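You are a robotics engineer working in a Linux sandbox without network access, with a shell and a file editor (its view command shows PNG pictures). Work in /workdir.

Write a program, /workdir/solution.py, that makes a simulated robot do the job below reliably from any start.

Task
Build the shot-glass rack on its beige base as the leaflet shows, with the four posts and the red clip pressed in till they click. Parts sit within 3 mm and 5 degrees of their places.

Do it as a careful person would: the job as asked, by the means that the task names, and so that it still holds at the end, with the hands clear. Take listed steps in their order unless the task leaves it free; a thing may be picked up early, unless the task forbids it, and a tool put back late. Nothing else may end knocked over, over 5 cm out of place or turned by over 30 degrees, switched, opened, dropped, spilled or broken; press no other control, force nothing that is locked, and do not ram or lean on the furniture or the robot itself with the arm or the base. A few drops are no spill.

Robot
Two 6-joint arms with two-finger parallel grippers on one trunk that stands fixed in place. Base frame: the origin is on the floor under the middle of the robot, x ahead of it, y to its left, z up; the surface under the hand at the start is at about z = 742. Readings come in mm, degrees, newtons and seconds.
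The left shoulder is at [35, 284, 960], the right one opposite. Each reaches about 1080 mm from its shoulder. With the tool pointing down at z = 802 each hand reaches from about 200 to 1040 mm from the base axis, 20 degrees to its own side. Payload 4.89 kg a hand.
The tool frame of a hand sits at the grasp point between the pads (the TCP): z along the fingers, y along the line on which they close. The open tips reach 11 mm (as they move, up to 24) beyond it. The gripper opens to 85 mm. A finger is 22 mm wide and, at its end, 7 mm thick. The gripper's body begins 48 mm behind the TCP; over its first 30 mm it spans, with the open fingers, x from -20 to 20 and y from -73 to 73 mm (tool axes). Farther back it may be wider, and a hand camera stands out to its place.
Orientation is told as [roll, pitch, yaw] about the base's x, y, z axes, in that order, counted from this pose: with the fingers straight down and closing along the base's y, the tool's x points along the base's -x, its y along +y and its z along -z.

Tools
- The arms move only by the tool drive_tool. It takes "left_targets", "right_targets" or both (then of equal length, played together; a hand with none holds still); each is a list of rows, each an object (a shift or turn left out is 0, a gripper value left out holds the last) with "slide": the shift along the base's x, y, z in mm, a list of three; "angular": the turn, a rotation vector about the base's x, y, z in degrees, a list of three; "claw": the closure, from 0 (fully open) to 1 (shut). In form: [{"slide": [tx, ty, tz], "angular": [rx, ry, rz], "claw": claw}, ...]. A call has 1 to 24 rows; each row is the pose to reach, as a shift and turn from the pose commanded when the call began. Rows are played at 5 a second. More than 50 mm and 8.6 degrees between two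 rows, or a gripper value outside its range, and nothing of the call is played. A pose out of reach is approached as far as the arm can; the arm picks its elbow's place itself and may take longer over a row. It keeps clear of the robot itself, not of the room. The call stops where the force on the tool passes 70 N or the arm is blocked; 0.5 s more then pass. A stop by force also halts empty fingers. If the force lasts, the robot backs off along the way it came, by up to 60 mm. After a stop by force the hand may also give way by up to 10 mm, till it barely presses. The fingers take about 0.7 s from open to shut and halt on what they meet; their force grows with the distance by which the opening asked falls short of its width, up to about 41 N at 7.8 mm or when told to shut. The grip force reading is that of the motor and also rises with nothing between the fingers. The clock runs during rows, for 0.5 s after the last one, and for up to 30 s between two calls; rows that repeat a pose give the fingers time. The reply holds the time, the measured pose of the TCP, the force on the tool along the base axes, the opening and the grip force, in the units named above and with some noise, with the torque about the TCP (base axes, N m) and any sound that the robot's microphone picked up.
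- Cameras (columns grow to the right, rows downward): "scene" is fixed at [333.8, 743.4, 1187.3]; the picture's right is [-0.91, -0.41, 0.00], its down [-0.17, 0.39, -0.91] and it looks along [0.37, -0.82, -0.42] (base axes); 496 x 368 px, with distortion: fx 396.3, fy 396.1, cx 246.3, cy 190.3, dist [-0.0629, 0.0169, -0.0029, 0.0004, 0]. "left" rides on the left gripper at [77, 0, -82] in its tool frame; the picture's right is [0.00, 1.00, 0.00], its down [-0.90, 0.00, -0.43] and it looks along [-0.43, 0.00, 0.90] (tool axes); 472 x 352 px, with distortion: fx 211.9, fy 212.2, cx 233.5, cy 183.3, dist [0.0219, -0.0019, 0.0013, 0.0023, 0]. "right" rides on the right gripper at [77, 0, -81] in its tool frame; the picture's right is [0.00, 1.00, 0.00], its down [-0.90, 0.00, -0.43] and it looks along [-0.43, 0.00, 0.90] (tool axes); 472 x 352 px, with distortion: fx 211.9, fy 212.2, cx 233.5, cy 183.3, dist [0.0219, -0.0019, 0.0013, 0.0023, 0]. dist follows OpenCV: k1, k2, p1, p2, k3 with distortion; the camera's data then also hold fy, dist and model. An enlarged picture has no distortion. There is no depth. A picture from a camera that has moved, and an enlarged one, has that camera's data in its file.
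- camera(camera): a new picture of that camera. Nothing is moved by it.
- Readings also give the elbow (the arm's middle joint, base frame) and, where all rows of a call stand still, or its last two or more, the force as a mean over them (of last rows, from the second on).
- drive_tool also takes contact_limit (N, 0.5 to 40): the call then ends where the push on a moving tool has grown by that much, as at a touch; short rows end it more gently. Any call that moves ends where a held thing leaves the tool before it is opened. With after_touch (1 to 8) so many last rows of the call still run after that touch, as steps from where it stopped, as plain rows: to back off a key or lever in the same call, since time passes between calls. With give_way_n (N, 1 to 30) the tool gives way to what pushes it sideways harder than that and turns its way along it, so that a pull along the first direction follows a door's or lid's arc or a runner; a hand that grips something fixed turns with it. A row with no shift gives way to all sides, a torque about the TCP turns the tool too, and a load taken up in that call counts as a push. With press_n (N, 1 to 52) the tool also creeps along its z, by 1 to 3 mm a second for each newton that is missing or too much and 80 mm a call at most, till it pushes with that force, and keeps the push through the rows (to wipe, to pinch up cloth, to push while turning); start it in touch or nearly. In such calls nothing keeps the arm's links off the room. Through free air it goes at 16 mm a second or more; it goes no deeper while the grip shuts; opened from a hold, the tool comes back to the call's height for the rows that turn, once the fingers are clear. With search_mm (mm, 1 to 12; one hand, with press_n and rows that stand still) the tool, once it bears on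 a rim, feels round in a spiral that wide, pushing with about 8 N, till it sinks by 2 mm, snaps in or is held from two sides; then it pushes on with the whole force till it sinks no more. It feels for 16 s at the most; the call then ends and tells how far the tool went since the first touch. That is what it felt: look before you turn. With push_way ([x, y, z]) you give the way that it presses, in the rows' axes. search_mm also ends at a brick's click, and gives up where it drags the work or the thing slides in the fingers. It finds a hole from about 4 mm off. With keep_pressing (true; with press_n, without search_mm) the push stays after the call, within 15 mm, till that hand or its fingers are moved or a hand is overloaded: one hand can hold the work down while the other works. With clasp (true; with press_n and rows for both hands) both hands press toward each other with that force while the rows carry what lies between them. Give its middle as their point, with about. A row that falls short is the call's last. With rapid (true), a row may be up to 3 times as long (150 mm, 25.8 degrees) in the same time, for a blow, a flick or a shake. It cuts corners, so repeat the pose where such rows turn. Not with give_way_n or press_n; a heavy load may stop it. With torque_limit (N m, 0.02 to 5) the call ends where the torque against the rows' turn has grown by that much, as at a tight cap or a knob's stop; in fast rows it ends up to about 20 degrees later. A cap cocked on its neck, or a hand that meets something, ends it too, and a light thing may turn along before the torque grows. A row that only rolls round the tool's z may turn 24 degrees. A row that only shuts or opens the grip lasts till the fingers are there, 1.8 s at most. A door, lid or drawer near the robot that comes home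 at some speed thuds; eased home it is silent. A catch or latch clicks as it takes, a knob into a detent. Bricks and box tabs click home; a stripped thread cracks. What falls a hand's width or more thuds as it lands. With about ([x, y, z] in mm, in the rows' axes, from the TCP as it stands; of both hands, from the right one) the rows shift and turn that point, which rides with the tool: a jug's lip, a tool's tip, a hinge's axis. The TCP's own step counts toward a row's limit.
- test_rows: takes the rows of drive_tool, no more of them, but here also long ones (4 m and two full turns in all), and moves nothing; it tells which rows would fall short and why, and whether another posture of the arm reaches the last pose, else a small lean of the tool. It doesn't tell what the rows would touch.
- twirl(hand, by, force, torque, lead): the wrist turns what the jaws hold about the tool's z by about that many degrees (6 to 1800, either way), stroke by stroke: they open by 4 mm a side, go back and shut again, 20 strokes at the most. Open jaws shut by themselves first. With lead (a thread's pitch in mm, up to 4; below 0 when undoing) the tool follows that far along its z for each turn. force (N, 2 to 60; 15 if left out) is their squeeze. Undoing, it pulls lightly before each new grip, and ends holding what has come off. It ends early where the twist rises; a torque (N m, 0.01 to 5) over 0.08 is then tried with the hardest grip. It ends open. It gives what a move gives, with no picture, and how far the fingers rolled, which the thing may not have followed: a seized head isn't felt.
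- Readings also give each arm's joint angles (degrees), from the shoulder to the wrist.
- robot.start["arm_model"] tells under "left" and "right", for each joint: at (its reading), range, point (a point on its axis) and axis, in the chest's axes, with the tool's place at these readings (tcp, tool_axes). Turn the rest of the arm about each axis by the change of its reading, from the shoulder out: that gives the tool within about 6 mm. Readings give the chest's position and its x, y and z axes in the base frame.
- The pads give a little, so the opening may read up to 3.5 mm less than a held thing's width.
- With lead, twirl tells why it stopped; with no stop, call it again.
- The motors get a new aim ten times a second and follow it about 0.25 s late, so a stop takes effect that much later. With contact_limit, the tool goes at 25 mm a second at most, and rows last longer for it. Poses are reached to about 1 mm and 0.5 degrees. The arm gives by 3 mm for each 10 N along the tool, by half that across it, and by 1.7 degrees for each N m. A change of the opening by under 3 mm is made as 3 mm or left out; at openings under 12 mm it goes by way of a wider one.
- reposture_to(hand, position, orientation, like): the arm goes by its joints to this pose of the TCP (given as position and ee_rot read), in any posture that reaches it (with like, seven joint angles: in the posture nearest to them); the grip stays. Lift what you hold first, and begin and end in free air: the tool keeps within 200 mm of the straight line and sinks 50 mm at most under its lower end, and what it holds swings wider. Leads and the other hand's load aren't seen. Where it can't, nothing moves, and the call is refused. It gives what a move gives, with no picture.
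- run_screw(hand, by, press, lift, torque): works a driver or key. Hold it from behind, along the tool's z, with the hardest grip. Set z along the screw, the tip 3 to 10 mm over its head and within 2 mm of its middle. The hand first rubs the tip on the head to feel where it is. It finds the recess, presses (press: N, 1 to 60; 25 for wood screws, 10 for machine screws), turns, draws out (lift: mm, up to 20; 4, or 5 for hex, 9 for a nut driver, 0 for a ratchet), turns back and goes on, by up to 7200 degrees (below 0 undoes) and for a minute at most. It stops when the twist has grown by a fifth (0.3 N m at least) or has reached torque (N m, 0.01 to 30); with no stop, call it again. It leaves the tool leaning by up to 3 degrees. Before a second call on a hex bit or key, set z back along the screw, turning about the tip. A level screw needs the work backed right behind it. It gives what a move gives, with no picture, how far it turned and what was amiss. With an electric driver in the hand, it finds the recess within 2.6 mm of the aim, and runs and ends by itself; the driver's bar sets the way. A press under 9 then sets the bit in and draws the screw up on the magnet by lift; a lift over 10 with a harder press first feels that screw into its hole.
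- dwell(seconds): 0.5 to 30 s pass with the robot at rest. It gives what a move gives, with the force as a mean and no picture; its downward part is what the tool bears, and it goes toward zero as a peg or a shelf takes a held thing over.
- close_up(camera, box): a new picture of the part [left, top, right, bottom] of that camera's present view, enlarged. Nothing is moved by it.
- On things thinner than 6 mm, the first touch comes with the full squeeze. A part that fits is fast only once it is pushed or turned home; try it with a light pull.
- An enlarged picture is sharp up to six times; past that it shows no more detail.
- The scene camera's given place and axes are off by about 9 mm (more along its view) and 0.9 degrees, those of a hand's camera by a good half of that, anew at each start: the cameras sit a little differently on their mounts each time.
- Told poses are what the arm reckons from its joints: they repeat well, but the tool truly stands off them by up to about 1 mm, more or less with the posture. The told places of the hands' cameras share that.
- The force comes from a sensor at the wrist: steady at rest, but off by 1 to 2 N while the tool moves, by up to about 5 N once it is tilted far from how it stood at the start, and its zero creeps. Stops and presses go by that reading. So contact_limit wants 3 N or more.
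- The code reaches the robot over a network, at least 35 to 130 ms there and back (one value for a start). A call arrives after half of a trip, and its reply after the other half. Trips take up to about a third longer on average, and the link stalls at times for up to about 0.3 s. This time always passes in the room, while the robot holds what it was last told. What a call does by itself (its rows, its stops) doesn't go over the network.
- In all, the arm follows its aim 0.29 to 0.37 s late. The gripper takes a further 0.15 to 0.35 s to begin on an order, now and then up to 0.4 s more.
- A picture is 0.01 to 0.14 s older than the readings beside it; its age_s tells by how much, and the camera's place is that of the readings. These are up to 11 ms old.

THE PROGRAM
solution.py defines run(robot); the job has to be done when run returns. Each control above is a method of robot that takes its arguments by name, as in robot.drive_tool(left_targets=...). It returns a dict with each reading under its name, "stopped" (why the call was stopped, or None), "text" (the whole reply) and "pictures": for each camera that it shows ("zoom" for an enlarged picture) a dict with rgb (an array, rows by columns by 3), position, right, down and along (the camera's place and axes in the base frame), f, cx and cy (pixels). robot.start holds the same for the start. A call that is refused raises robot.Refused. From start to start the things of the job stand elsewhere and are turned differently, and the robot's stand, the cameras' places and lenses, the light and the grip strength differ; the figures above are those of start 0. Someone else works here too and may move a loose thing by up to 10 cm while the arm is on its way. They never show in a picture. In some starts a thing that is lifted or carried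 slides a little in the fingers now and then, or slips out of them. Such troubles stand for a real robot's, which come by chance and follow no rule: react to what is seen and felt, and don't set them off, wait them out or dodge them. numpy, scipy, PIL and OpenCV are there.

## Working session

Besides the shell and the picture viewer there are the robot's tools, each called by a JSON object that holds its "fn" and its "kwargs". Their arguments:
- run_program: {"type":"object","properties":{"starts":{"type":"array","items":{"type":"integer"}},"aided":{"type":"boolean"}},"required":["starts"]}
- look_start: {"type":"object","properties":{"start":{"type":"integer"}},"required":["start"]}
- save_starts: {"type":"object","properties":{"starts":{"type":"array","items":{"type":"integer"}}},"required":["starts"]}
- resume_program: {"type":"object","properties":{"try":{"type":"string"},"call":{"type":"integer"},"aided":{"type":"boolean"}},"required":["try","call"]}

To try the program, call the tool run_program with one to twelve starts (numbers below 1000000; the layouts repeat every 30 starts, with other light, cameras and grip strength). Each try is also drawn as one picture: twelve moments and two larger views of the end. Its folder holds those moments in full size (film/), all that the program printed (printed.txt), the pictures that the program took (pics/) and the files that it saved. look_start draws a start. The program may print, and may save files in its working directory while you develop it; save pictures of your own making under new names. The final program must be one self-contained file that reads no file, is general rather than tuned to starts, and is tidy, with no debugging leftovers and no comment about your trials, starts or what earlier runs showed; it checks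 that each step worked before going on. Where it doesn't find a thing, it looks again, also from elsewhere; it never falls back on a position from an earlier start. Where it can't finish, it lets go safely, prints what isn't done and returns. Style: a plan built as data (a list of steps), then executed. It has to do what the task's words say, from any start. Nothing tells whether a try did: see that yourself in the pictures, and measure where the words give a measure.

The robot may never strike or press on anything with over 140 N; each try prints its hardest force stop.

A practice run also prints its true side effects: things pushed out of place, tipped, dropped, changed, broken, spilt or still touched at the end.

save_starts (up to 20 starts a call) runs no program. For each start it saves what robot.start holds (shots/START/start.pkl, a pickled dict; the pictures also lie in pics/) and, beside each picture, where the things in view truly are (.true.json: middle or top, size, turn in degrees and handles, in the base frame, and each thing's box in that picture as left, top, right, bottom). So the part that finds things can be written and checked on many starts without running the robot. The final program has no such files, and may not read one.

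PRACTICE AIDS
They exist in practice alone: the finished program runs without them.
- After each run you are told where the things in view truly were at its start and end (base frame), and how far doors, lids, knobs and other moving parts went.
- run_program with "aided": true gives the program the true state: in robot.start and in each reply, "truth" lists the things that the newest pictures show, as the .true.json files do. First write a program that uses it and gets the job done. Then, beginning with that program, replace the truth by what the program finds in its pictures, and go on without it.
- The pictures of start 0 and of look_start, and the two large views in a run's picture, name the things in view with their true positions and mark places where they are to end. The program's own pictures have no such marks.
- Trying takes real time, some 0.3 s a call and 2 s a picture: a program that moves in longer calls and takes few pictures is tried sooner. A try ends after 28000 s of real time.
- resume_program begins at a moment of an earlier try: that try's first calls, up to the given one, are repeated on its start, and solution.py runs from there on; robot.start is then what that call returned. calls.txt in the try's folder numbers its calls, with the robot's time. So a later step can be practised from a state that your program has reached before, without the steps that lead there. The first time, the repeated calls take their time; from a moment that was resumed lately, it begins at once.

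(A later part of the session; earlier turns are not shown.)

```bash
cd /workdir && wc -l src/*.py dev/*.py | tail -60
```

```text
   188 src/d_arms.py
   261 src/e_grasps.py
   417 src/f_builder.py
    21 src/g_plan.py
    59 dev/base.py
    92 dev/debug.py
    26 dev/drops.py
    64 dev/geo.py
     6 dev/getknown.py
    32 dev/lib.py
    13 dev/m.py
    26 dev/m3.py
     9 dev/m4.py
    34 dev/m5.py
    20 dev/measure1.py
    27 dev/measure2.py
     9 dev/mem.py
    16 dev/mont.py
    12 dev/plane.py
    25 dev/rect.py
     8 dev/sf.py
     6 dev/sub.py
    32 dev/survey.py
    10 dev/sv.py
    30 dev/t1.py
    10 dev/t10.py
     7 dev/t11.py
    24 dev/t12.py
    20 dev/t13.py
    15 dev/t14.py
    12 dev/t15.py
    16 dev/t16.py
    24 dev/t17.py
    20 dev/t18.py
    11 dev/t2.py
    15 dev/t20.py
    27 dev/t21.py
    15 dev/t22.py
     8 dev/t23.py
    13 dev/t24.py
    11 dev/t25.py
     9 dev/t26.py
    23 dev/t27.py
    10 dev/t28.py
    32 dev/t29.py
    13 dev/t3.py
    10 dev/t30.py
     8 dev/t31.py
    13 dev/t32.py
    16 dev/t33.py
     9 dev/t34.py
    24 dev/t35.py
    12 dev/t4.py
    11 dev/t5.py
    11 dev/t6.py
     7 dev/t7.py
    14 dev/t8.py
    20 dev/t9.py
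     5 dev/vs.py
  2862 total
```

```bash
cd /workdir && cat src/f_builder.py src/g_plan.py
```

```text
# ---------------------------------------------------------------- keeping track

TABLE_HEIGHT = 741.5
WORK_AREA = (330, -620), (1030, 660)
STATIONS = [((540, 390), (540, -130)), ((790, 390), (790, -130)),
            ((790, 130), (790, -390)), ((540, 130), (540, -390))]
STATION_SHIFTS = [(0, 0), (-90, 80), (-50, -80)]
# The qualities that a fit needs to be noted, and to be believed.
FAINT, CLEAR = 0.2, 0.5


class Surveyor(Hands):
    """Keeps track of the rack and of the loose things, and moves the hands among them."""

    def __init__(self, robot):
        super().__init__(robot)
        self.table = TABLE_HEIGHT
        self.rack = None
        self.loose = []
        self.ruled_out = []
        self.shifts = itertools.cycle(STATION_SHIFTS)

    @property
    def things(self):
        return (self.rack.pieces if self.rack else []) + self.loose

    def room(self, arm, T):
        """How far the hand and its load would be from everything else at this pose."""
        other = self.other(arm)
        obstacles = [(t.shape, t.pose) for t in self.things] + other.solids(other.tool)
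        return min(shape.clearance(at, *obstacle) for shape, at in arm.solids(T) for obstacle in obstacles)

    def travel(self, arm, goal):
        """Goes up, across at the lowest height that clears everything, and gently down to the goal."""
        for height in self.table + np.array([170, 200, 250, 320]):
            start, end = (arm.within_reach(raised(T, max(0, height - T[2, 3]))) for T in (arm.tool, goal))
            if all(self.room(arm, T) > 20 for T in arm.path(start, end, 16)[:-1]):
                break
        for T, options in ((start, {}), (end, {}), (goal, {"contact_limit": 12})):
            if np.abs(difference(T, arm.tool)).max() > 2:
                self.move({arm: T}, **options)

    def make_way(self, arm):
        other = self.other(arm)
        self.travel(other, other.home)

    def scan(self):
        """Pictures of the whole work area from above, from other places each time."""
        views = []
        for places in np.add(STATIONS, next(self.shifts)):
            self.move({arm: arm.within_reach(tool_pose((x, y, self.table + 300)))
                       for arm, (x, y) in zip(self.arms, places)})
            for arm, (x, y) in zip(self.arms, places):
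                patch = np.add((x, y, self.table), [(-135, -150, 0), (-135, 150, 0), (160, 0, 0)])
                for view in (self.view(arm), self.close_view(arm, patch)):
                    view.hands += arm.solids(arm.tool)[1:]
                    views.append(view)
        return views

    def look_around(self, arm, point, span):
        """Pictures from three sides of what lies within span of a point."""
        views = []
        self.make_way(arm)
        for yaw, pitch in ((-90, 18), (0, -25), (70, 10)):
            aimed = tool_pose(point, pitch, yaw * arm.side)
            tools = [arm.within_reach(aimed @ pose((-17, 0, -distance))) for distance in (200, 240, 290)]
            self.travel(arm, max(tools, key=lambda tool: self.room(arm, tool)))
            views.append(self.close_view(arm, point + span * np.vstack([X, Y, -X, -Y])))
        self.travel(arm, arm.home)
        return views

    def find_rack(self, top):
        if self.rack:
            found = best_of(map(top.confirm, [self.rack, *top.find_near(self.rack, 44, 2)]))
            if found.quality < 0.3:
                raise Trouble("the rack is not to be seen")
            self.rack = found
            return
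        guesses = top.guesses(Thing("base", pose()), range(0, 360, 2), 1)
        if not guesses:
            raise Trouble("the base is not to be seen")
        views = [view for arm in self.arms for view in self.look_around(arm, guesses[0].middle, 400)]
        self.rack = calibrate(self.arms, views, guesses[0])
        self.table = self.rack.pose[2, 3]

    def survey(self, step):
        """Finds everything anew; a part that was lost is also looked for from close by."""
        views = self.scan()
        self.find_rack(TopView(views, self.table, *WORK_AREA))
        top = TopView(views, self.table, *WORK_AREA)
        expected = [*self.loose, *filter(None, [self.lost]), Thing(step.kind, self.rack.pose @ step.seat)]
        found = [thing if thing.kind in FIXTURES else top.confirm(thing, self.things) for thing in expected]
        self.accept([thing for thing in found if thing.kind in FIXTURES])
        for kind in list(filter(self.missing, KINDS)):
            if kind == "post":
                found += [top.confirm(Thing(kind, holder.pose @ hole), [holder])
                          for holder in self.parts("post holder") for hole in HOLDER_HOLES]
            found += top.find(kind, [self.rack, *(thing for thing in self.loose if thing.certainty > CLEAR)])
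            self.accept(found)
        if self.lost:
            self.find_lost()
        self.settle_doubts(step.kind)
        if not self.parts(step.kind) and self.missing(step.kind):
            self.lost = top.find_fallen(step.kind, self.things, tilts=[False])
            if self.lost:
                self.find_lost()

    def examine(self, place):
        """Looks closely around a part's place; the known parts of its kind there are confirmed or dropped."""
        point = np.r_[place.middle[:2], self.table + 30]
        arm = min(self.arms, key=lambda arm: norm(arm.shoulder - point))
        views = self.look_around(arm, point, 100 + place.shape.radius)
        top = TopView(views, self.table, point[:2] - 100, point[:2] + 100)
        for thing in self.parts(place.kind):
            if norm((thing.middle - point)[:2]) < 100:
                self.loose.remove(thing)
                seen = best_of(top.confirm(t, self.things) for t in [thing, *thing.lookalikes])
                (self.loose if seen.quality > CLEAR else self.ruled_out).append(seen.rated(1))
        return top

    def settle_doubts(self, kind):
        while doubtful := [thing for thing in self.parts(kind) if thing.certainty < CLEAR]:
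            if any(arm.load for arm in self.arms):
                return
            self.examine(doubtful[0])

    def find_lost(self):
        """Searches the place where a part was lost for one that lies in an unusual way."""
        kind, top = self.lost.kind, self.examine(self.lost)
        if self.missing(kind) or any(thing.certainty < CLEAR for thing in self.parts(kind)):
            fallen = top.find_fallen(kind, self.things)
            if fallen and fallen.quality > CLEAR:
                self.lost = fallen.rated(1)
                self.accept([*self.loose, self.lost])

    def parts(self, kind):
        return [thing for thing in self.loose if thing.kind == kind]

    def missing(self, kind):
        known = self.things + [arm.load for arm in self.arms if arm.load]
        return KINDS[kind].count - sum(thing.kind == kind for thing in known)

    def accept(self, found):
        """Takes the clearest of the things found for the loose ones, as far as they fit in."""
        def trust(thing):
            misses = sum(t.kind == thing.kind and norm(t.middle - thing.middle) < 5 for t in self.ruled_out)
            return thing.quality * 0.6 ** misses

        self.loose = []
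        for thing in sorted(found, key=trust, reverse=True):
            if self.missing(thing.kind) and thing.quality > FAINT and not any(map(thing.overlaps, self.things)):
                self.loose.append(thing)

    def rack_views(self, arm, part):
        """Both hands' views of a part at the rack, which is found anew and ties them together."""
        own, side = (self.close_view(eye, part.corners(50)) for eye in (arm, self.other(arm)))
        rack = fit(self.rack, [own], others=[part])
        seen = fit(rack, [side], NEARLY, [part])
        if min(rack.quality, seen.quality) < 0.4:
            raise Trouble("the rack is not where it was")
        self.rack = rack
        side.shift = rack.pose @ inv(seen.pose)
        return [own, side]

    def measure_load(self, arm, views):
        """Finds how the load sits in the jaws."""
        seen = search(arm.held, views, IN_JAWS, self.rack.pieces, arm.tool[:3, :3], SLIDES, 0.55)
        if seen.quality < 0.3:
            raise Trouble(f"the {seen.kind} is not to be seen in the jaws")
        arm.load = seen.moved(inv(arm.tool))


# ---------------------------------------------------------------- handling parts

HOVER = 14
SEATED = 2.5
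EASY, HARD = 5, 18
ATTEMPTS = 13


class Builder(Surveyor):
    """Takes the parts to their seats."""

    def __init__(self, robot):
        super().__init__(robot)
        self.trouble = "a part does not go home"
        self.failed_grips = []

    def pick(self, thing, hold):
        arm, tool = hold.arm, hold.part @ hold.tool
        self.make_way(arm)
        self.failed_grips.append(tool)
        self.set_jaws(arm, hold.opening)
        self.travel(arm, backed(tool, LOOK_BACK))
        self.loose.remove(thing)
        self.lost = thing
        view = self.close_view(arm, thing.corners(30 if thing.shape.radius > 50 else 15))
        heading = turn(yaw=np.degrees(np.arctan2(arm.tool[1, 0], arm.tool[0, 0])))[:3, :3]
        part = search(Thing(thing.kind, hold.part), [view], ON_TABLE, self.things, heading, SHIFTS, CLEAR)
        rivals = [fit(rival, [view], others=self.things) for rival in part.lookalikes]
        if part.certainty < CLEAR or best_of([part, *rivals]) is not part:
            raise Trouble(f"the {thing.kind} does not lie as it did")
        self.take(arm, part, hold.grasp, hold.tool)
        self.failed_grips.pop()
        self.lost = None
        self.move({arm: raised(arm.tool, LOOK_BACK)})

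    def take(self, arm, part, grasp, approach):
        """Goes in along the fingers and grips."""
        goal = part.pose @ approach
        self.move({arm: backed(goal, 45)})
        if self.feel(arm, goal) > 3:
            raise Trouble(f"the fingers met something on their way to the {part.kind}")
        miss = apply(inv(arm.tool), goal[:3, 3]) * (1, 0, 1)
        self.set_jaws(arm, 0)
        if not max(1, grasp.width - 4) < arm.gap < grasp.width + 2:
            raise Trouble(f"the jaws did not close on the {part.kind}")
        arm.load, arm.grasp = Thing(part.kind, pose(miss) @ inv(grasp.pose)), grasp

    def let_go(self, arm, distance):
        arm.load = None
        self.set_jaws(arm, arm.gap + 12)
        self.move({arm: backed(arm.tool, distance)})

    def nudge(self, nudge):
        """Rolls, drags or pushes a part with the shut fingertips."""
        arm = nudge.arm
        self.make_way(arm)
        self.set_jaws(arm, 0)
        self.travel(arm, raised(nudge.tool, 25))
        self.lost = nudge.thing
        if nudge.on_top:
            if self.feel(arm, raised(nudge.tool, -5), 3, stride=2) > 1.5:
                goal = pose(nudge.stroke) @ arm.tool
                self.play({arm: arm.path(arm.tool, goal, 18) + [goal] * 2}, press_n=4, push_way=[0, 0, -1])
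        elif self.feel(arm, nudge.tool) < 3:
            self.feel(arm, pose(nudge.stroke) @ arm.tool, 8, stride=3)
            self.move({arm: pose(-3 * unit(nudge.stroke)) @ arm.tool})
        self.move({arm: raised(arm.tool, LOOK_BACK)})

    def put_down(self, arm):
        """Sets the load down on the nearest free patch of the table."""
        lowest = min(apply(T, shape.skin)[:, 2].min() for shape, T in arm.solids(arm.home))
        places = itertools.product(range(400, 801, 40), arm.side * np.arange(-100, 501, 40))
        tools = [raised(tool_pose((x, y, arm.home[2, 3])), self.table - lowest) for x, y in places]
        self.make_way(arm)
        tool = min(tools, key=lambda T: strain(arm, T) - self.room(arm, T))
        self.travel(arm, raised(tool, 30))
        self.feel(arm, raised(tool, -10), 4)
        self.lost = arm.held
        self.let_go(arm, LOOK_BACK)

    def hand_over(self, step):
        giver, taker = step.giver, step.taker
        self.make_way(giver)
        self.travel(giver, step.offered)
        self.set_jaws(taker, step.taking.opening)
        self.move({taker: backed(step.taken, 110)})
        self.measure_load(giver, [self.close_view(arm, giver.held.corners(25)) for arm in self.arms])
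        part = giver.held.pose @ step.giving.pose @ inv(step.offered) @ step.taken @ inv(step.taking.pose)
        self.take(taker, Thing(giver.load.kind, part), step.taking, step.taking.pose)
        self.let_go(giver, 80)

    def line_up(self, arm, seat, height):
        """Brings the load over its seat, by sight; gives the tool's pose for the seated part."""
        for _ in range(4):
            self.measure_load(arm, self.rack_views(arm, arm.held))
            goal = self.rack.pose @ seat @ inv(arm.load.pose)
            miss = np.abs(difference(raised(goal, height), arm.tool))
            if miss[:3].max() < 4 and miss[3:].max() < 2:
                break
            self.move({arm: raised(goal, height)})
        return goal

    def insert(self, arm, seat, step):
        """Lowers the load into its seat, easing it past what it catches on."""
        for tries_left in (2, 1, 0):
            goal = self.line_up(arm, seat, step.depth + HOVER)
            self.move({arm: raised(goal, step.depth + 4)})
            self.feel(arm, raised(goal, -2), 6)
            note('left', difference(goal, arm.tool))
            if arm.tool[2, 3] - goal[2, 3] > SEATED:
                self.press(arm, 5, sway=1.5, rows=18)
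                note('swayed', difference(goal, arm.tool))
            if arm.tool[2, 3] - goal[2, 3] < (SEATED if tries_left else step.depth / 2):
                return
            self.move({arm: raised(goal, step.depth + HOVER)})
        raise Trouble(f"the {step.kind} does not go into its seat")

    def press_home(self, arm, part):
        """Presses on top of the part with the shut fingertips, until it clicks."""
        tool = arm.tool.copy()
        tool[:3, 3] = apply(part.pose, (0, 0, part.shape.high[2])) - fingertip(0) * tool[:3, 2]
        self.set_jaws(arm, 0)
        self.move({arm: raised(tool, 10)})
        self.feel(arm, raised(tool, -4))
        for force in (30, 52, 52):
            if not self.clicked:
                self.press(arm, force)
        note('clicked', self.clicked, difference(tool, arm.tool))
        self.move({arm: raised(tool, 50)})

    def seated_part(self, arm, seat, kind):
        """The part as it is seen at its seat, and how far its ends are from their places."""
        views = self.rack_views(arm, Thing(kind, self.rack.pose @ seat))
        wanted = Thing(kind, self.rack.pose @ seat)
        axes = (wanted.pose @ FLIP)[:3, :3]
        seen = search(wanted, views, IN_JAWS, self.rack.pieces, axes, SLIDES_UP, 0.5)
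        if seen.quality < 0.35:
            raise Trouble(f"the {kind} is not to be seen in its seat")
        note('seated', seen.quality, norm(seen.ends - wanted.ends, axis=1).max(), difference(inv(wanted.pose) @ seen.pose, np.eye(4)))
        return seen, norm(seen.ends - wanted.ends, axis=1).max()

    def place(self, route, step):
        """Puts the load into its seat; tells whether it is home."""
        arm, seat = route.place.arm, inv(self.rack.pose) @ route.place.part
        self.make_way(arm)
        self.travel(arm, raised(route.place.part @ inv(arm.load.pose), step.depth + HOVER))
        self.move({self.other(arm): route.lookout})
        self.insert(arm, seat, step)
        self.lost = arm.held
        self.let_go(arm, 50)
        part, miss = self.seated_part(arm, seat, step.kind)
        if step.clicks and miss < 6:
            self.press_home(arm, part)
        if self.clicked if step.clicks else miss < SEATED:
            return True
        self.lost = part
        self.loose.append(part)
        return False

    def choose(self, step):
        """The best route to the seat, or a nudge that frees a part for it; or None.

        A part that has gone astray is taken first, then one that the growing rack would hem in.
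        """
        seat = Thing(step.kind, self.rack.pose @ step.seat)
        planner = Planner(self.arms, seat, self.rack, self.loose, self.table, self.failed_grips)
        for arm in self.arms:
            if arm.load:
                return planner.onward(arm, arm.grasp)
        parts = self.parts(step.kind)
        astray = [thing for thing in parts if thing is self.lost or thing.clearance(seat) < 2]
        near = [t for t in parts if self.rack.shape.distance(apply(inv(self.rack.pose), [t.middle]))[0] < 80]
        routes = {thing: planner.route(thing) for thing in astray or parts}
        near.sort(key=lambda thing: -routes[thing].cost if routes.get(thing) else -np.inf)
        for group in [astray] if astray else [*([thing] for thing in near), parts]:
            best = cheapest(routes[thing] for thing in group)
            if not best or best.cost > EASY + PASSING_COST * len(best.passings):
                best = cheapest([best, *(nudge for thing in group for nudge in planner.nudges(thing))])
            if best and best.cost < HARD:
                break
        return best

    def fit_part(self, step):
        self.settle_doubts(step.kind)
        route = self.choose(step)
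        if not route:
            raise Trouble(f"no {step.kind} is found that the hands can take to its seat")
        if isinstance(route, Nudge):
            self.nudge(route)
            self.withdraw()
            self.survey(step)
            return False
        if route.pick:
            self.pick(route.thing, route.pick)
        for passing_step in route.passings:
            self.hand_over(passing_step)
        return self.place(route, step)

    def withdraw(self):
        """Takes the hands home; an empty one first lets go of whatever it may touch."""
        for arm in self.arms:
            if not arm.load and self.room(arm, arm.tool) < 25:
                self.let_go(arm, 50)
        for arm in sorted(self.arms, key=lambda arm: -arm.tool[2, 3]):
            self.travel(arm, arm.home)
            if not arm.load:
                self.set_jaws(arm, 85)

    def free_hands(self):
        self.withdraw()
        for arm in self.arms:
            if arm.load:
                self.put_down(arm)
                self.travel(arm, arm.home)

    def carry_out(self, step):
        """Tries a step until it is done, looking at everything anew after each trouble."""
        upset, self.clicked, done = not self.rack, False, False
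        for attempt in range(ATTEMPTS):
            try:
                if upset:
                    self.free_hands() if attempt % 3 == 0 else self.withdraw()
                    self.survey(step)
                upset = False
                done = self.fit_part(step)
            except (Trouble, self.robot.Refused) as trouble:
                note("TROUBLE", trouble)
                upset, self.trouble = True, trouble
            if done or step.clicks and self.clicked:
                self.rack.riders += (Thing(step.kind, step.seat),)
                self.lost = None
                return True
        return False

    def finish(self):
        """Leaves both hands empty and clear of the work; tells whether that worked."""
        for _ in range(3):
            try:
                self.free_hands()
                return True
            except (Trouble, self.robot.Refused) as trouble:
                self.trouble = trouble
        return False


# ---------------------------------------------------------------- the plan

# The seat is in the base's frame; depth is how far the part slides into it.
Step = namedtuple("Step", "kind seat depth clicks")
PLAN = [
    *(Step("long divider", pose((0, y, 6)), 36, False) for y in (0, 44, -44)),
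    *(Step("short divider", pose((x, 0, 6), (0, 0, 90)), 50, False) for x in (-22, 22, -66, 66)),
    Step("clip", pose((0, -102, 20)), 13, True),
    *(Step("post", pose((x, y, 30)), 12, True) for x, y in CORNERS),
    *(Step("long rail", pose((0, y, 82)), 19, False) for y in (95.2, -95.2)),
    *(Step("short rail", pose((x, 0, 82), (0, 0, 90)), 19, False) for x in (117.4, -117.4)),
]


def run(robot):
    builder = Builder(robot)
    undone = list(itertools.dropwhile(builder.carry_out, PLAN))
    if undone:
        print(f"Stopped because {builder.trouble}. Not fitted:", ", ".join(step.kind for step in undone))
    if not builder.finish():
        print(f"The hands are not clear, because {builder.trouble}.")
```

```bash
cd /workdir && cat src/a_geometry.py src/b_shapes.py
```

```text
"""Builds the shot-glass rack in the leaflet's order: dividers, clip, posts, rails.

Parts are found by fitting their known edges to the hand cameras' pictures. The cameras are
first calibrated on the rack's base. A part that lies on its side is passed to the other hand
to get it upright. Poses are 4 x 4 matrices; units are mm, degrees and newtons.
"""
import functools
import itertools
import re
from collections import namedtuple

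import cv2
import numpy as np
from numpy.linalg import inv, norm
from scipy.optimize import least_squares
from scipy.spatial.distance import cdist
from scipy.spatial.transform import Rotation


class Trouble(Exception):
    """A step did not work out."""


# ---------------------------------------------------------------- rigid motions

def pose(xyz=(0, 0, 0), rpy=(0, 0, 0)):
    T = np.eye(4)
    T[:3, :3] = Rotation.from_euler("xyz", rpy, degrees=True).as_matrix()
    T[:3, 3] = xyz
    return T


def turn(roll=0, pitch=0, yaw=0):
    return pose(rpy=(roll, pitch, yaw))


def from_vector(v):
    """The pose for a shift and a rotation vector."""
    T = np.eye(4)
    T[:3, :3] = Rotation.from_rotvec(v[3:], degrees=True).as_matrix()
    T[:3, 3] = v[:3]
    return T


def difference(T, T0):
    """The shift and rotation vector that lead from T0 to T."""
    rotation = Rotation.from_matrix(T[:3, :3] @ T0[:3, :3].T)
    return np.r_[T[:3, 3] - T0[:3, 3], rotation.as_rotvec(degrees=True)]


def apply(T, points):
    return np.asarray(points, float) @ T[:3, :3].T + T[:3, 3]


def raised(T, height):
    return pose((0, 0, height)) @ T


def unit(v):
    return v / np.maximum(norm(v, axis=-1, keepdims=True), 1e-9)


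def wrap(degrees):
    return (degrees + 180) % 360 - 180


# ---------------------------------------------------------------- shapes

# A mark is a sample of an edge: point, tangent, normal of its face (0: any) and the side on
# which that face lies (1: left of the tangent, -1: right of it, 0: not used).

def line(a, b, count, normal=(0, 0, 0), side=0):
    a, b = np.array(a, float), np.array(b, float)
    return [np.r_[a + (b - a) * t, unit(b - a), normal, side]
            for t in (np.arange(count) + 0.5) / count]


def rectangle(centre, size, counts, side=1):
    """The rim of a level face (side 1) or of a hole in one (side -1)."""
    marks = []
    for k, (out_x, out_y) in enumerate([(0, -1), (1, 0), (0, 1), (-1, 0)]):
        middle = np.add(centre, (out_x * size[0] / 2, out_y * size[1] / 2, 0))
        half = 0.42 * size[k % 2] * np.array([-out_y, out_x, 0])
        marks += line(middle - half, middle + half, counts[k % 2], (0, 0, 1), side)
    return marks


def ring(centre, radius, count, normal=(0, 0, 1), side=-1):
    angles = np.arange(count) * 2 * np.pi / count
    return [np.r_[np.add(centre, (radius * c, radius * s, 0)), -s, c, 0, normal, side]
            for c, s in zip(np.cos(angles), np.sin(angles))]


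def carried(T, marks):
    """The marks, moved by T."""
    marks = np.array(marks)
    marks[:, :9] = (marks[:, :9].reshape(-1, 3, 3) @ T[:3, :3].T).reshape(-1, 9)
    marks[:, :3] += T[:3, 3]
    return marks


def box(x, y, z):
    return np.sort([x, y, z], axis=1).T.astype(float)


def box_edges(corners, count):
    marks = []
    for axis, i, j in itertools.product(range(3), (0, 1), (0, 1)):
        ends = np.zeros((2, 3))
        ends[:, axis] = corners[:, axis] + (1.5, -1.5)
        ends[:, axis - 1], ends[:, axis - 2] = corners[i, axis - 1], corners[j, axis - 2]
        marks += line(ends[0], ends[1], count)
    return marks


class Shape:
    """A solid made of boxes and of rods (radius, z0, z1) about its z axis."""

    def __init__(self, boxes=(), rods=(), marks=(), spots=(), colour="grey", axis=0):
        self.boxes = np.reshape(boxes, (-1, 2, 3))
        self.rods = rods
        self.marks = np.reshape(marks, (-1, 10))
        self.spots = np.reshape(spots, (-1, 3))
        self.colour = colour
        self.axis = axis
        round_bounds = [box((-r, r), (-r, r), (z0, z1)) for r, z0, z1 in rods]
        self.bounds = np.reshape([*self.boxes, *round_bounds], (-1, 2, 3))
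        self.low, self.high = self.bounds.min((0, 1)), self.bounds.max((0, 1))
        self.middle = (self.low + self.high) / 2
        self.radius = norm(self.high - self.middle)

    def marks_from(self, eye):
        """The marks, with the outlines that the rods show to this eye."""
        marks = [self.marks]
        for r, z0, z1 in self.rods:
            spread = np.arccos(min(1, r / max(np.hypot(eye[0], eye[1]), 1e-9)))
            for angle in np.arctan2(eye[1], eye[0]) + np.array([spread, -spread]):
                x, y = r * np.cos(angle), r * np.sin(angle)
                marks += line((x, y, z0 + 1), (x, y, z1 - 1), 12 * (z1 - z0 > 5))
        return np.vstack(marks)

    def hides(self, points, eye, grow=-0.15):
        """Which of the points the solid hides from the eye, all in its own frame."""
        rays = eye - points
        rays[np.abs(rays) < 1e-6] = 1e-6
        a = (self.boxes[:, :1] - grow - points) / rays
        b = (self.boxes[:, 1:] + grow - points) / rays
        enter, leave = np.minimum(a, b).max(2), np.maximum(a, b).min(2)
        hidden = (np.maximum(enter, 0) < np.minimum(leave, 1)).any(0)
        for r, z0, z1 in self.rods:
            level = (rays[:, :2] ** 2).sum(1)
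            nearest = -(points[:, :2] * rays[:, :2]).sum(1) / level
            square = nearest ** 2 - ((points[:, :2] ** 2).sum(1) - (r + grow) ** 2) / level
            half = np.sqrt(np.maximum(square, 0))
            a, b = (np.array([[z0 - grow], [z1 + grow]]) - points[:, 2]) / rays[:, 2]
            enter = np.maximum(nearest - half, np.minimum(a, b))
            leave = np.minimum(nearest + half, np.maximum(a, b))
            hidden |= np.maximum(enter, 0) < np.minimum(leave, 1)
        return hidden

    def distance(self, points):
        """From each point to the solid; below zero inside it."""
        def outside(excess):
            return norm(np.maximum(excess, 0), axis=-1) + np.minimum(excess.max(-1), 0)

        found = list(outside(np.maximum(self.boxes[:, :1] - points, points - self.boxes[:, 1:])))
        for r, z0, z1 in self.rods:
            height = np.maximum(z0 - points[:, 2], points[:, 2] - z1)
            found.append(outside(np.c_[norm(points[:, :2], axis=1) - r, height]))
        return np.min(found, axis=0)

    def skin(self):
        """Points that cover the surface."""
        points = []
        for low, high in self.boxes:
            counts = np.clip(np.ceil((high - low) / 7), 1, 4 + (high - low) // 25).astype(int) + 1
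            grid = np.array(list(itertools.product(*map(np.linspace, low, high, counts))))
            points.extend(grid[((grid == low) | (grid == high)).any(1)])
        for r, z0, z1 in self.rods:
            points += [mark[:3] for z in np.linspace(z0, z1, 4) for mark in ring((0, 0, z), r, 10)]
        return np.array(points)

    def clearance(self, T, other, other_T, enough=30):
        """The gap between this solid at pose T and another, as far as it is less than enough."""
        relative = inv(other_T) @ T
        if norm(apply(relative, self.middle) - other.middle) > self.radius + other.radius + enough:
            return enough
        points = apply(relative, self.skin)
        points = points[((points > other.low - enough) & (points < other.high + enough)).all(1)]
        if not len(points):
            return enough
        return min(enough, other.distance(points).min(),
                   self.distance(apply(inv(relative), other.skin)).min())


CORNERS = [(x, y) for x in (-117, 117) for y in (-95, 95)]


def base_shape():
    boxes = [box((-20, 20), (-112, -90), (0, 20)), box((-11, 11), (-104.5, -99.5), (20, 33)),
             box((-108, 108), (-86, 86), (0, 6))]
    marks = rectangle((0, -101, 20), (40, 22), (10, 5))
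    del marks[15:25]
    spots = [(x, -108, 18.5) for x in (-14, 0, 14)]
    for x, y in CORNERS:
        boxes.append(box((x - 11, x + 11), (y - 11, y + 11), (0, 42)))
        marks += rectangle((x, y, 42), (22, 22), (4, 4)) + ring((x, y, 42), 5.65, 12)
        spots += [(x + dx, y + dy, 40.5) for dx in (-7, 7) for dy in (-7, 7)]
    for s in (-1, 1):
        boxes += [box((108 * s, 112 * s), (-84, 84), (0, 42)),
                  box((-106, 106), (86 * s, 90 * s), (0, 42))]
        spots += [(110 * s, t, 42) for t in (-66, -22, 22, 66)]
        spots += [(t, 88 * s, 42) for t in (-88, -44, 0, 44, 88)]
    marks += rectangle((0, 0, 42), (224, 180), (24, 20))
    marks += rectangle((0, 0, 42), (216, 172), (14, 12), -1)
    for x, y in itertools.product(range(-77, 78, 22), range(-55, 56, 22)):
        marks += rectangle((x, y, 6), (16, 16), (1, 1), -1)
    return Shape(boxes, marks=marks, spots=spots, colour="beige")


def divider_shape(length, notches, notches_up, colour):
    end = length / 2
    stops = [-end - 2.5, *notches, end + 2.5]
    teeth = [(a + 2.5, b - 2.5) for a, b in zip(stops, stops[1:])]
    whole = [(-end, end)]
    upper, lower = (teeth, whole) if notches_up else (whole, teeth)
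    boxes, marks = [], []
    for spans, rim, inward in ((upper, 50, -1), (lower, 0, 1)):
        for a, b in spans:
            boxes += [box((a, b), (-2, 2), (25, rim + 3 * inward)),
                      box((a + 3, b - 3), (-2, 2), (25 + inward, rim))]
            count = int((b - a) / 8)
            if rim:
                marks += rectangle(((a + b) / 2, 0, rim), (b - a - 4, 4), (count, 0))
            for s in (-1, 1):
                marks += line((a + 4, 2 * s, rim), (b - 4, 2 * s, rim), count // 2, (0, s, 0))
                for x, y in itertools.product((a, b), (-2, 2)):
                    marks += line((x, y, 25 - 3 * inward), (x, y, rim + 4 * inward), 4, (0, s, 0))
    for s in (-1, 1):
        for x, z, facing in ((end, 47, (-s, 0, 0.3)), (end - 2, 50, (-s, 0, -0.5)), (end, 3, (s, 0, 0.3))):
            marks += line((x * s, -1.2, z), (x * s, 1.2, z), 5, facing, s)
        for x, z in itertools.product(np.arange(notches[0] - 22, end, 44), (14, 36)):
            hole = carried(pose((x, 2 * s, z), (-90 * s, 0, 0)), ring((0, 0, 0), 5, 8))
            marks.extend(hole[hole[:, 2] > z - 1])
    spots = [(x, 0, 48) for a, b in teeth for x in (a + 7, b - 7)] + [(4.5 - end, 0, 48), (end - 4.5, 0, 48)]
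    return Shape(boxes, marks=marks, spots=spots, colour=colour)


def rail_shape(length, lug_top, colour):
    hole, side = length / 2 - 11, int(colour != "grey")
    boxes = [box((11 - hole, hole - 11), (-11, 11), (0, 16))]
    marks = []
    for T, top in ((pose(), lug_top), (pose((0, 0, 16), (180, 0, 0)), 24 - lug_top)):
        face = rectangle((0, 0, 16), (length - 44, 22), (24, 6 * (top < 16)), side)
        for s in (-1, 1):
            face += rectangle((s * hole, 0, top), (22, 22), (4, 0), side)
            face += line((s * length / 2, -9, top), (s * length / 2, 9, top), 6, (0, 0, 1), s * side)
            face += ring((s * hole, 0, top), 4.55, 14, side=-side)
        marks.extend(carried(T, face))
    for s in (-1, 1):
        boxes.append(box((s * hole - 11, s * hole + 11), (-11, 11), (lug_top - 8, lug_top)))
        for z in (0, 16):
            marks += line((15 - hole, 11 * s, z), (hole - 15, 11 * s, z), 8, (0, s, 0))
        for x, z in ((length / 2, lug_top), (hole - 11, 24 - lug_top)):
            for end in (-x, x):
                marks += line((end, 11 * s, z - 7), (end, 11 * s, z - 1), 3, (0, s, 0))
    spots = [(x, 0, 15) for x in np.linspace(20 - hole, hole - 20, 9)]
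    return Shape(boxes, marks=marks, spots=spots, colour=colour)


def post_shape():
    marks = []
    for z, radius, count in [(0, 4, 12), (12, 10, 24), (52, 10, 24), (71, 2.3, 10)]:
        marks += ring((0, 0, z), radius, count, (0, 0, 0), 0)
    return Shape(rods=[(4, 0, 1.8), (5.5, 1.8, 12), (10, 12, 52), (4, 52, 69), (2.3, 69, 71)],
                 marks=marks, spots=[(0, 0, z) for z in (20, 32, 44)], axis=2)


def clip_shape():
    block, fin = box((-17.4, 17.4), (-10, 10), (0, 16)), box((-16.6, 16.6), (-3, 3), (16, 37.5))
    spots = [(x, 0, z) for x in (-12, 0, 12) for z in (7, 20, 31)]
    return Shape([block, fin], marks=box_edges(block, 6) + box_edges(fin, 5), spots=spots,
                 colour="red")


def post_holder_shape():
    marks = rectangle((0, 0, 18.5), (186, 38), (16, 8), 1)
    return Shape([box((-93, 93), (-19, 19), (0, 18.5))], marks=marks,
                 spots=[(x, 0, 18.5) for x in (-50, 0, 50)])


def divider_holder_shape():
    boxes, marks = [box((-74, 74), (-119.5, 119.5), (0, 5))], []
    for x in (-66, 66):
        boxes.append(box((x - 8, x + 8), (-119.5, 119.5), (5, 20)))
        for y in range(-85, 86, 34):
            marks += rectangle((x, y, 20), (16, 29), (1, 3))
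        for y in (-112, 112):
            marks += rectangle((x, y, 20), (16, 15), (3, 2))
    for y in (-119.5, 119.5):
        marks += line((-55, y, 5), (55, y, 5), 6, (0, 0, 1))
    spots = [(x, y, 20) for x in (-66, 66) for y in range(-85, 86, 34)]
    return Shape(boxes, marks=marks, spots=spots)


def neighbour_shape():
    """The job on the left: its blue mat, and the room that its pumps, bins and leaflet take."""
    boxes = [box((-87.5, 87.5), (-58, 58), (0, 26)), box((-75, 75), (-44, 60), (26, 135)),
             box((-200, -120), (-80, 100), (0, 30)), box((-200, 120), (100, 220), (0, 135)),
             box((118, 280), (34, 220), (0, 110)), box((180, 280), (34, 220), (110, 270))]
    marks = rectangle((0, 0, 26), (175, 116), (12, 8), 0) + line((-219, -80, 0), (-219, 100, 0), 16)
    for y in (-94, -105):
        marks += line((-205, y, 0), (95, y, 0), 16)
    spots = [(x, y, 0) for x in (-210, -105) for y in (-75, -30, 30, 90)]
    return Shape(boxes, marks=marks, spots=spots, colour="pale blue")


def leaflet_shape():
    """The sheet with its lower panels, and the rim of the mat in front of it."""
    marks = line((-200, -7.5, 5), (200, -7.5, 5), 16)
    for y in (0, 8, 95):
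        marks += line((-200, y, 0), (200, y, 0), 16)
    for x in (-210, -201, -67, 67, 201, 210):
        marks += line((x, 8, 0), (x, 130, 0), 8)
    return Shape([box((-210, 210), (0, 297), (-60, 0))], marks=marks,
                 spots=[(x, 4, 0) for x in (-150, 0, 150)])


def fingertip(gap):
    """How far the fingertips reach beyond the TCP at this opening."""
    return -33 + np.sqrt(57 ** 2 - (gap / 2 - 5.4) ** 2)


@functools.cache
def gripper_shape(gap, whole=True):
    """The hand at this opening; if not whole, only what its own camera can see of it."""
    tip, half = fingertip(gap), gap / 2
    boxes = [box((-20, 20), (-42, 42), (-90, -46))]
    if whole:
        boxes += [box((-38, 38), (-38, 38), (-200, -88)), box((-55, -33), (-25, 25), (-122, -75)),
                  box((38, 100), (-22, 22), (-116, -78)), box((-42, 42), (-42, 42), (-290, -190))]
    for s in (-1, 1):
        boxes += [box((-11, 11), (s * half, s * (half + 7)), (tip - 6, tip)),
                  box((-11, 11), (s * half, s * (half + 11.5)), (tip - 38, tip - 6)),
                  box((-14, 14), (s * half, s * (half + 32)), (tip - 54, tip - 38)),
                  box((-19, 19), (s * 5, s * (half * 0.55 + 50)), (-48, tip - 54)),
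                  box((-19, 19), (s * 5, s * (half * 0.25 + 63)), (-76 - half * 0.4, -48))]
    return Shape(boxes)


# A way in which a thing can rest: its pose over the table, and the turns that are searched.
Rest = namedtuple("Rest", "pose yaws")
# There are count things of a kind; so many of the likeliest places are checked for them.
Kind = namedtuple("Kind", "shape rests count places")
LEVEL = Rest(pose(), range(0, 180, 2))
IN_HOLDER = Rest(pose((0, 0, 5)), range(0, 180, 2))
KINDS = {
    "base": Kind(base_shape(), [Rest(pose(), range(0, 360, 2))], 1, 1),
    "leaflet": Kind(leaflet_shape(), [Rest(pose((0, 0, 4), (60, 0, 0)), range(250, 290))], 1, 1),
    "neighbour": Kind(neighbour_shape(), [Rest(pose(), range(-20, 20))], 1, 1),
    "long divider": Kind(divider_shape(215, (-66, -22, 22, 66), True, "blue"), [IN_HOLDER], 3, 12),
    "short divider": Kind(divider_shape(171, (-44, 0, 44), False, "green"), [IN_HOLDER], 4, 16),
    "divider holder": Kind(divider_holder_shape(), [LEVEL], 1, 4),
    "long rail": Kind(rail_shape(256, 8, "beige"), [LEVEL], 2, 8),
    "short rail": Kind(rail_shape(212, 16, "grey"), [LEVEL], 2, 10),
    "clip": Kind(clip_shape(), [Rest(pose(), range(0, 180, 10)),
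                                Rest(pose((0, 18, 10), (90, 0, 0)), range(0, 360, 10)),
                                Rest(pose((0, 17, 14.4), (107.7, 0, 0)), range(0, 360, 10))], 1, 4),
    "post holder": Kind(post_holder_shape(), [LEVEL], 1, 4),
    "post": Kind(post_shape(), [Rest(pose((0, 32, 10), (90, 0, 0)), range(0, 360, 6))], 4, 40),
}
HOLDER_HOLES = [pose((x, 0, 6.5)) for x in (-75, -25, 25, 75)]
FIXTURES = ("leaflet", "neighbour")


def fallen_rests(kind, tilted):
    """How a fallen part may lie on the table or on other things: level, or with one end up."""
    shape = KINDS[kind].shape
    rolls, pitches = {"divider": (range(0, 136, 15), (-16, -8, 8, 16)),
                      "rail": ((0, 45, 90, 135, 180), (-20, -10, -5, 5, 10, 20)),
                      "clip": ((0, 90, 108), (-45, 45, 90)),
                      "post": ((0,), (-90, -65, -40, -20, 20, 40, 65, 90))}[kind.split()[-1]]
    lying = turn(pitch=90 * (shape.axis == 2)) @ pose(-shape.middle)
    for roll, pitch in itertools.product(rolls, pitches if tilted else [0]):
        T = turn(roll, pitch) @ lying
        for floor in (0, 18, 42, 56):
            yield Rest(raised(T, floor - apply(T, shape.skin)[:, 2].min()),
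                       np.arange(0, 360, 360 / shape.radius))
```

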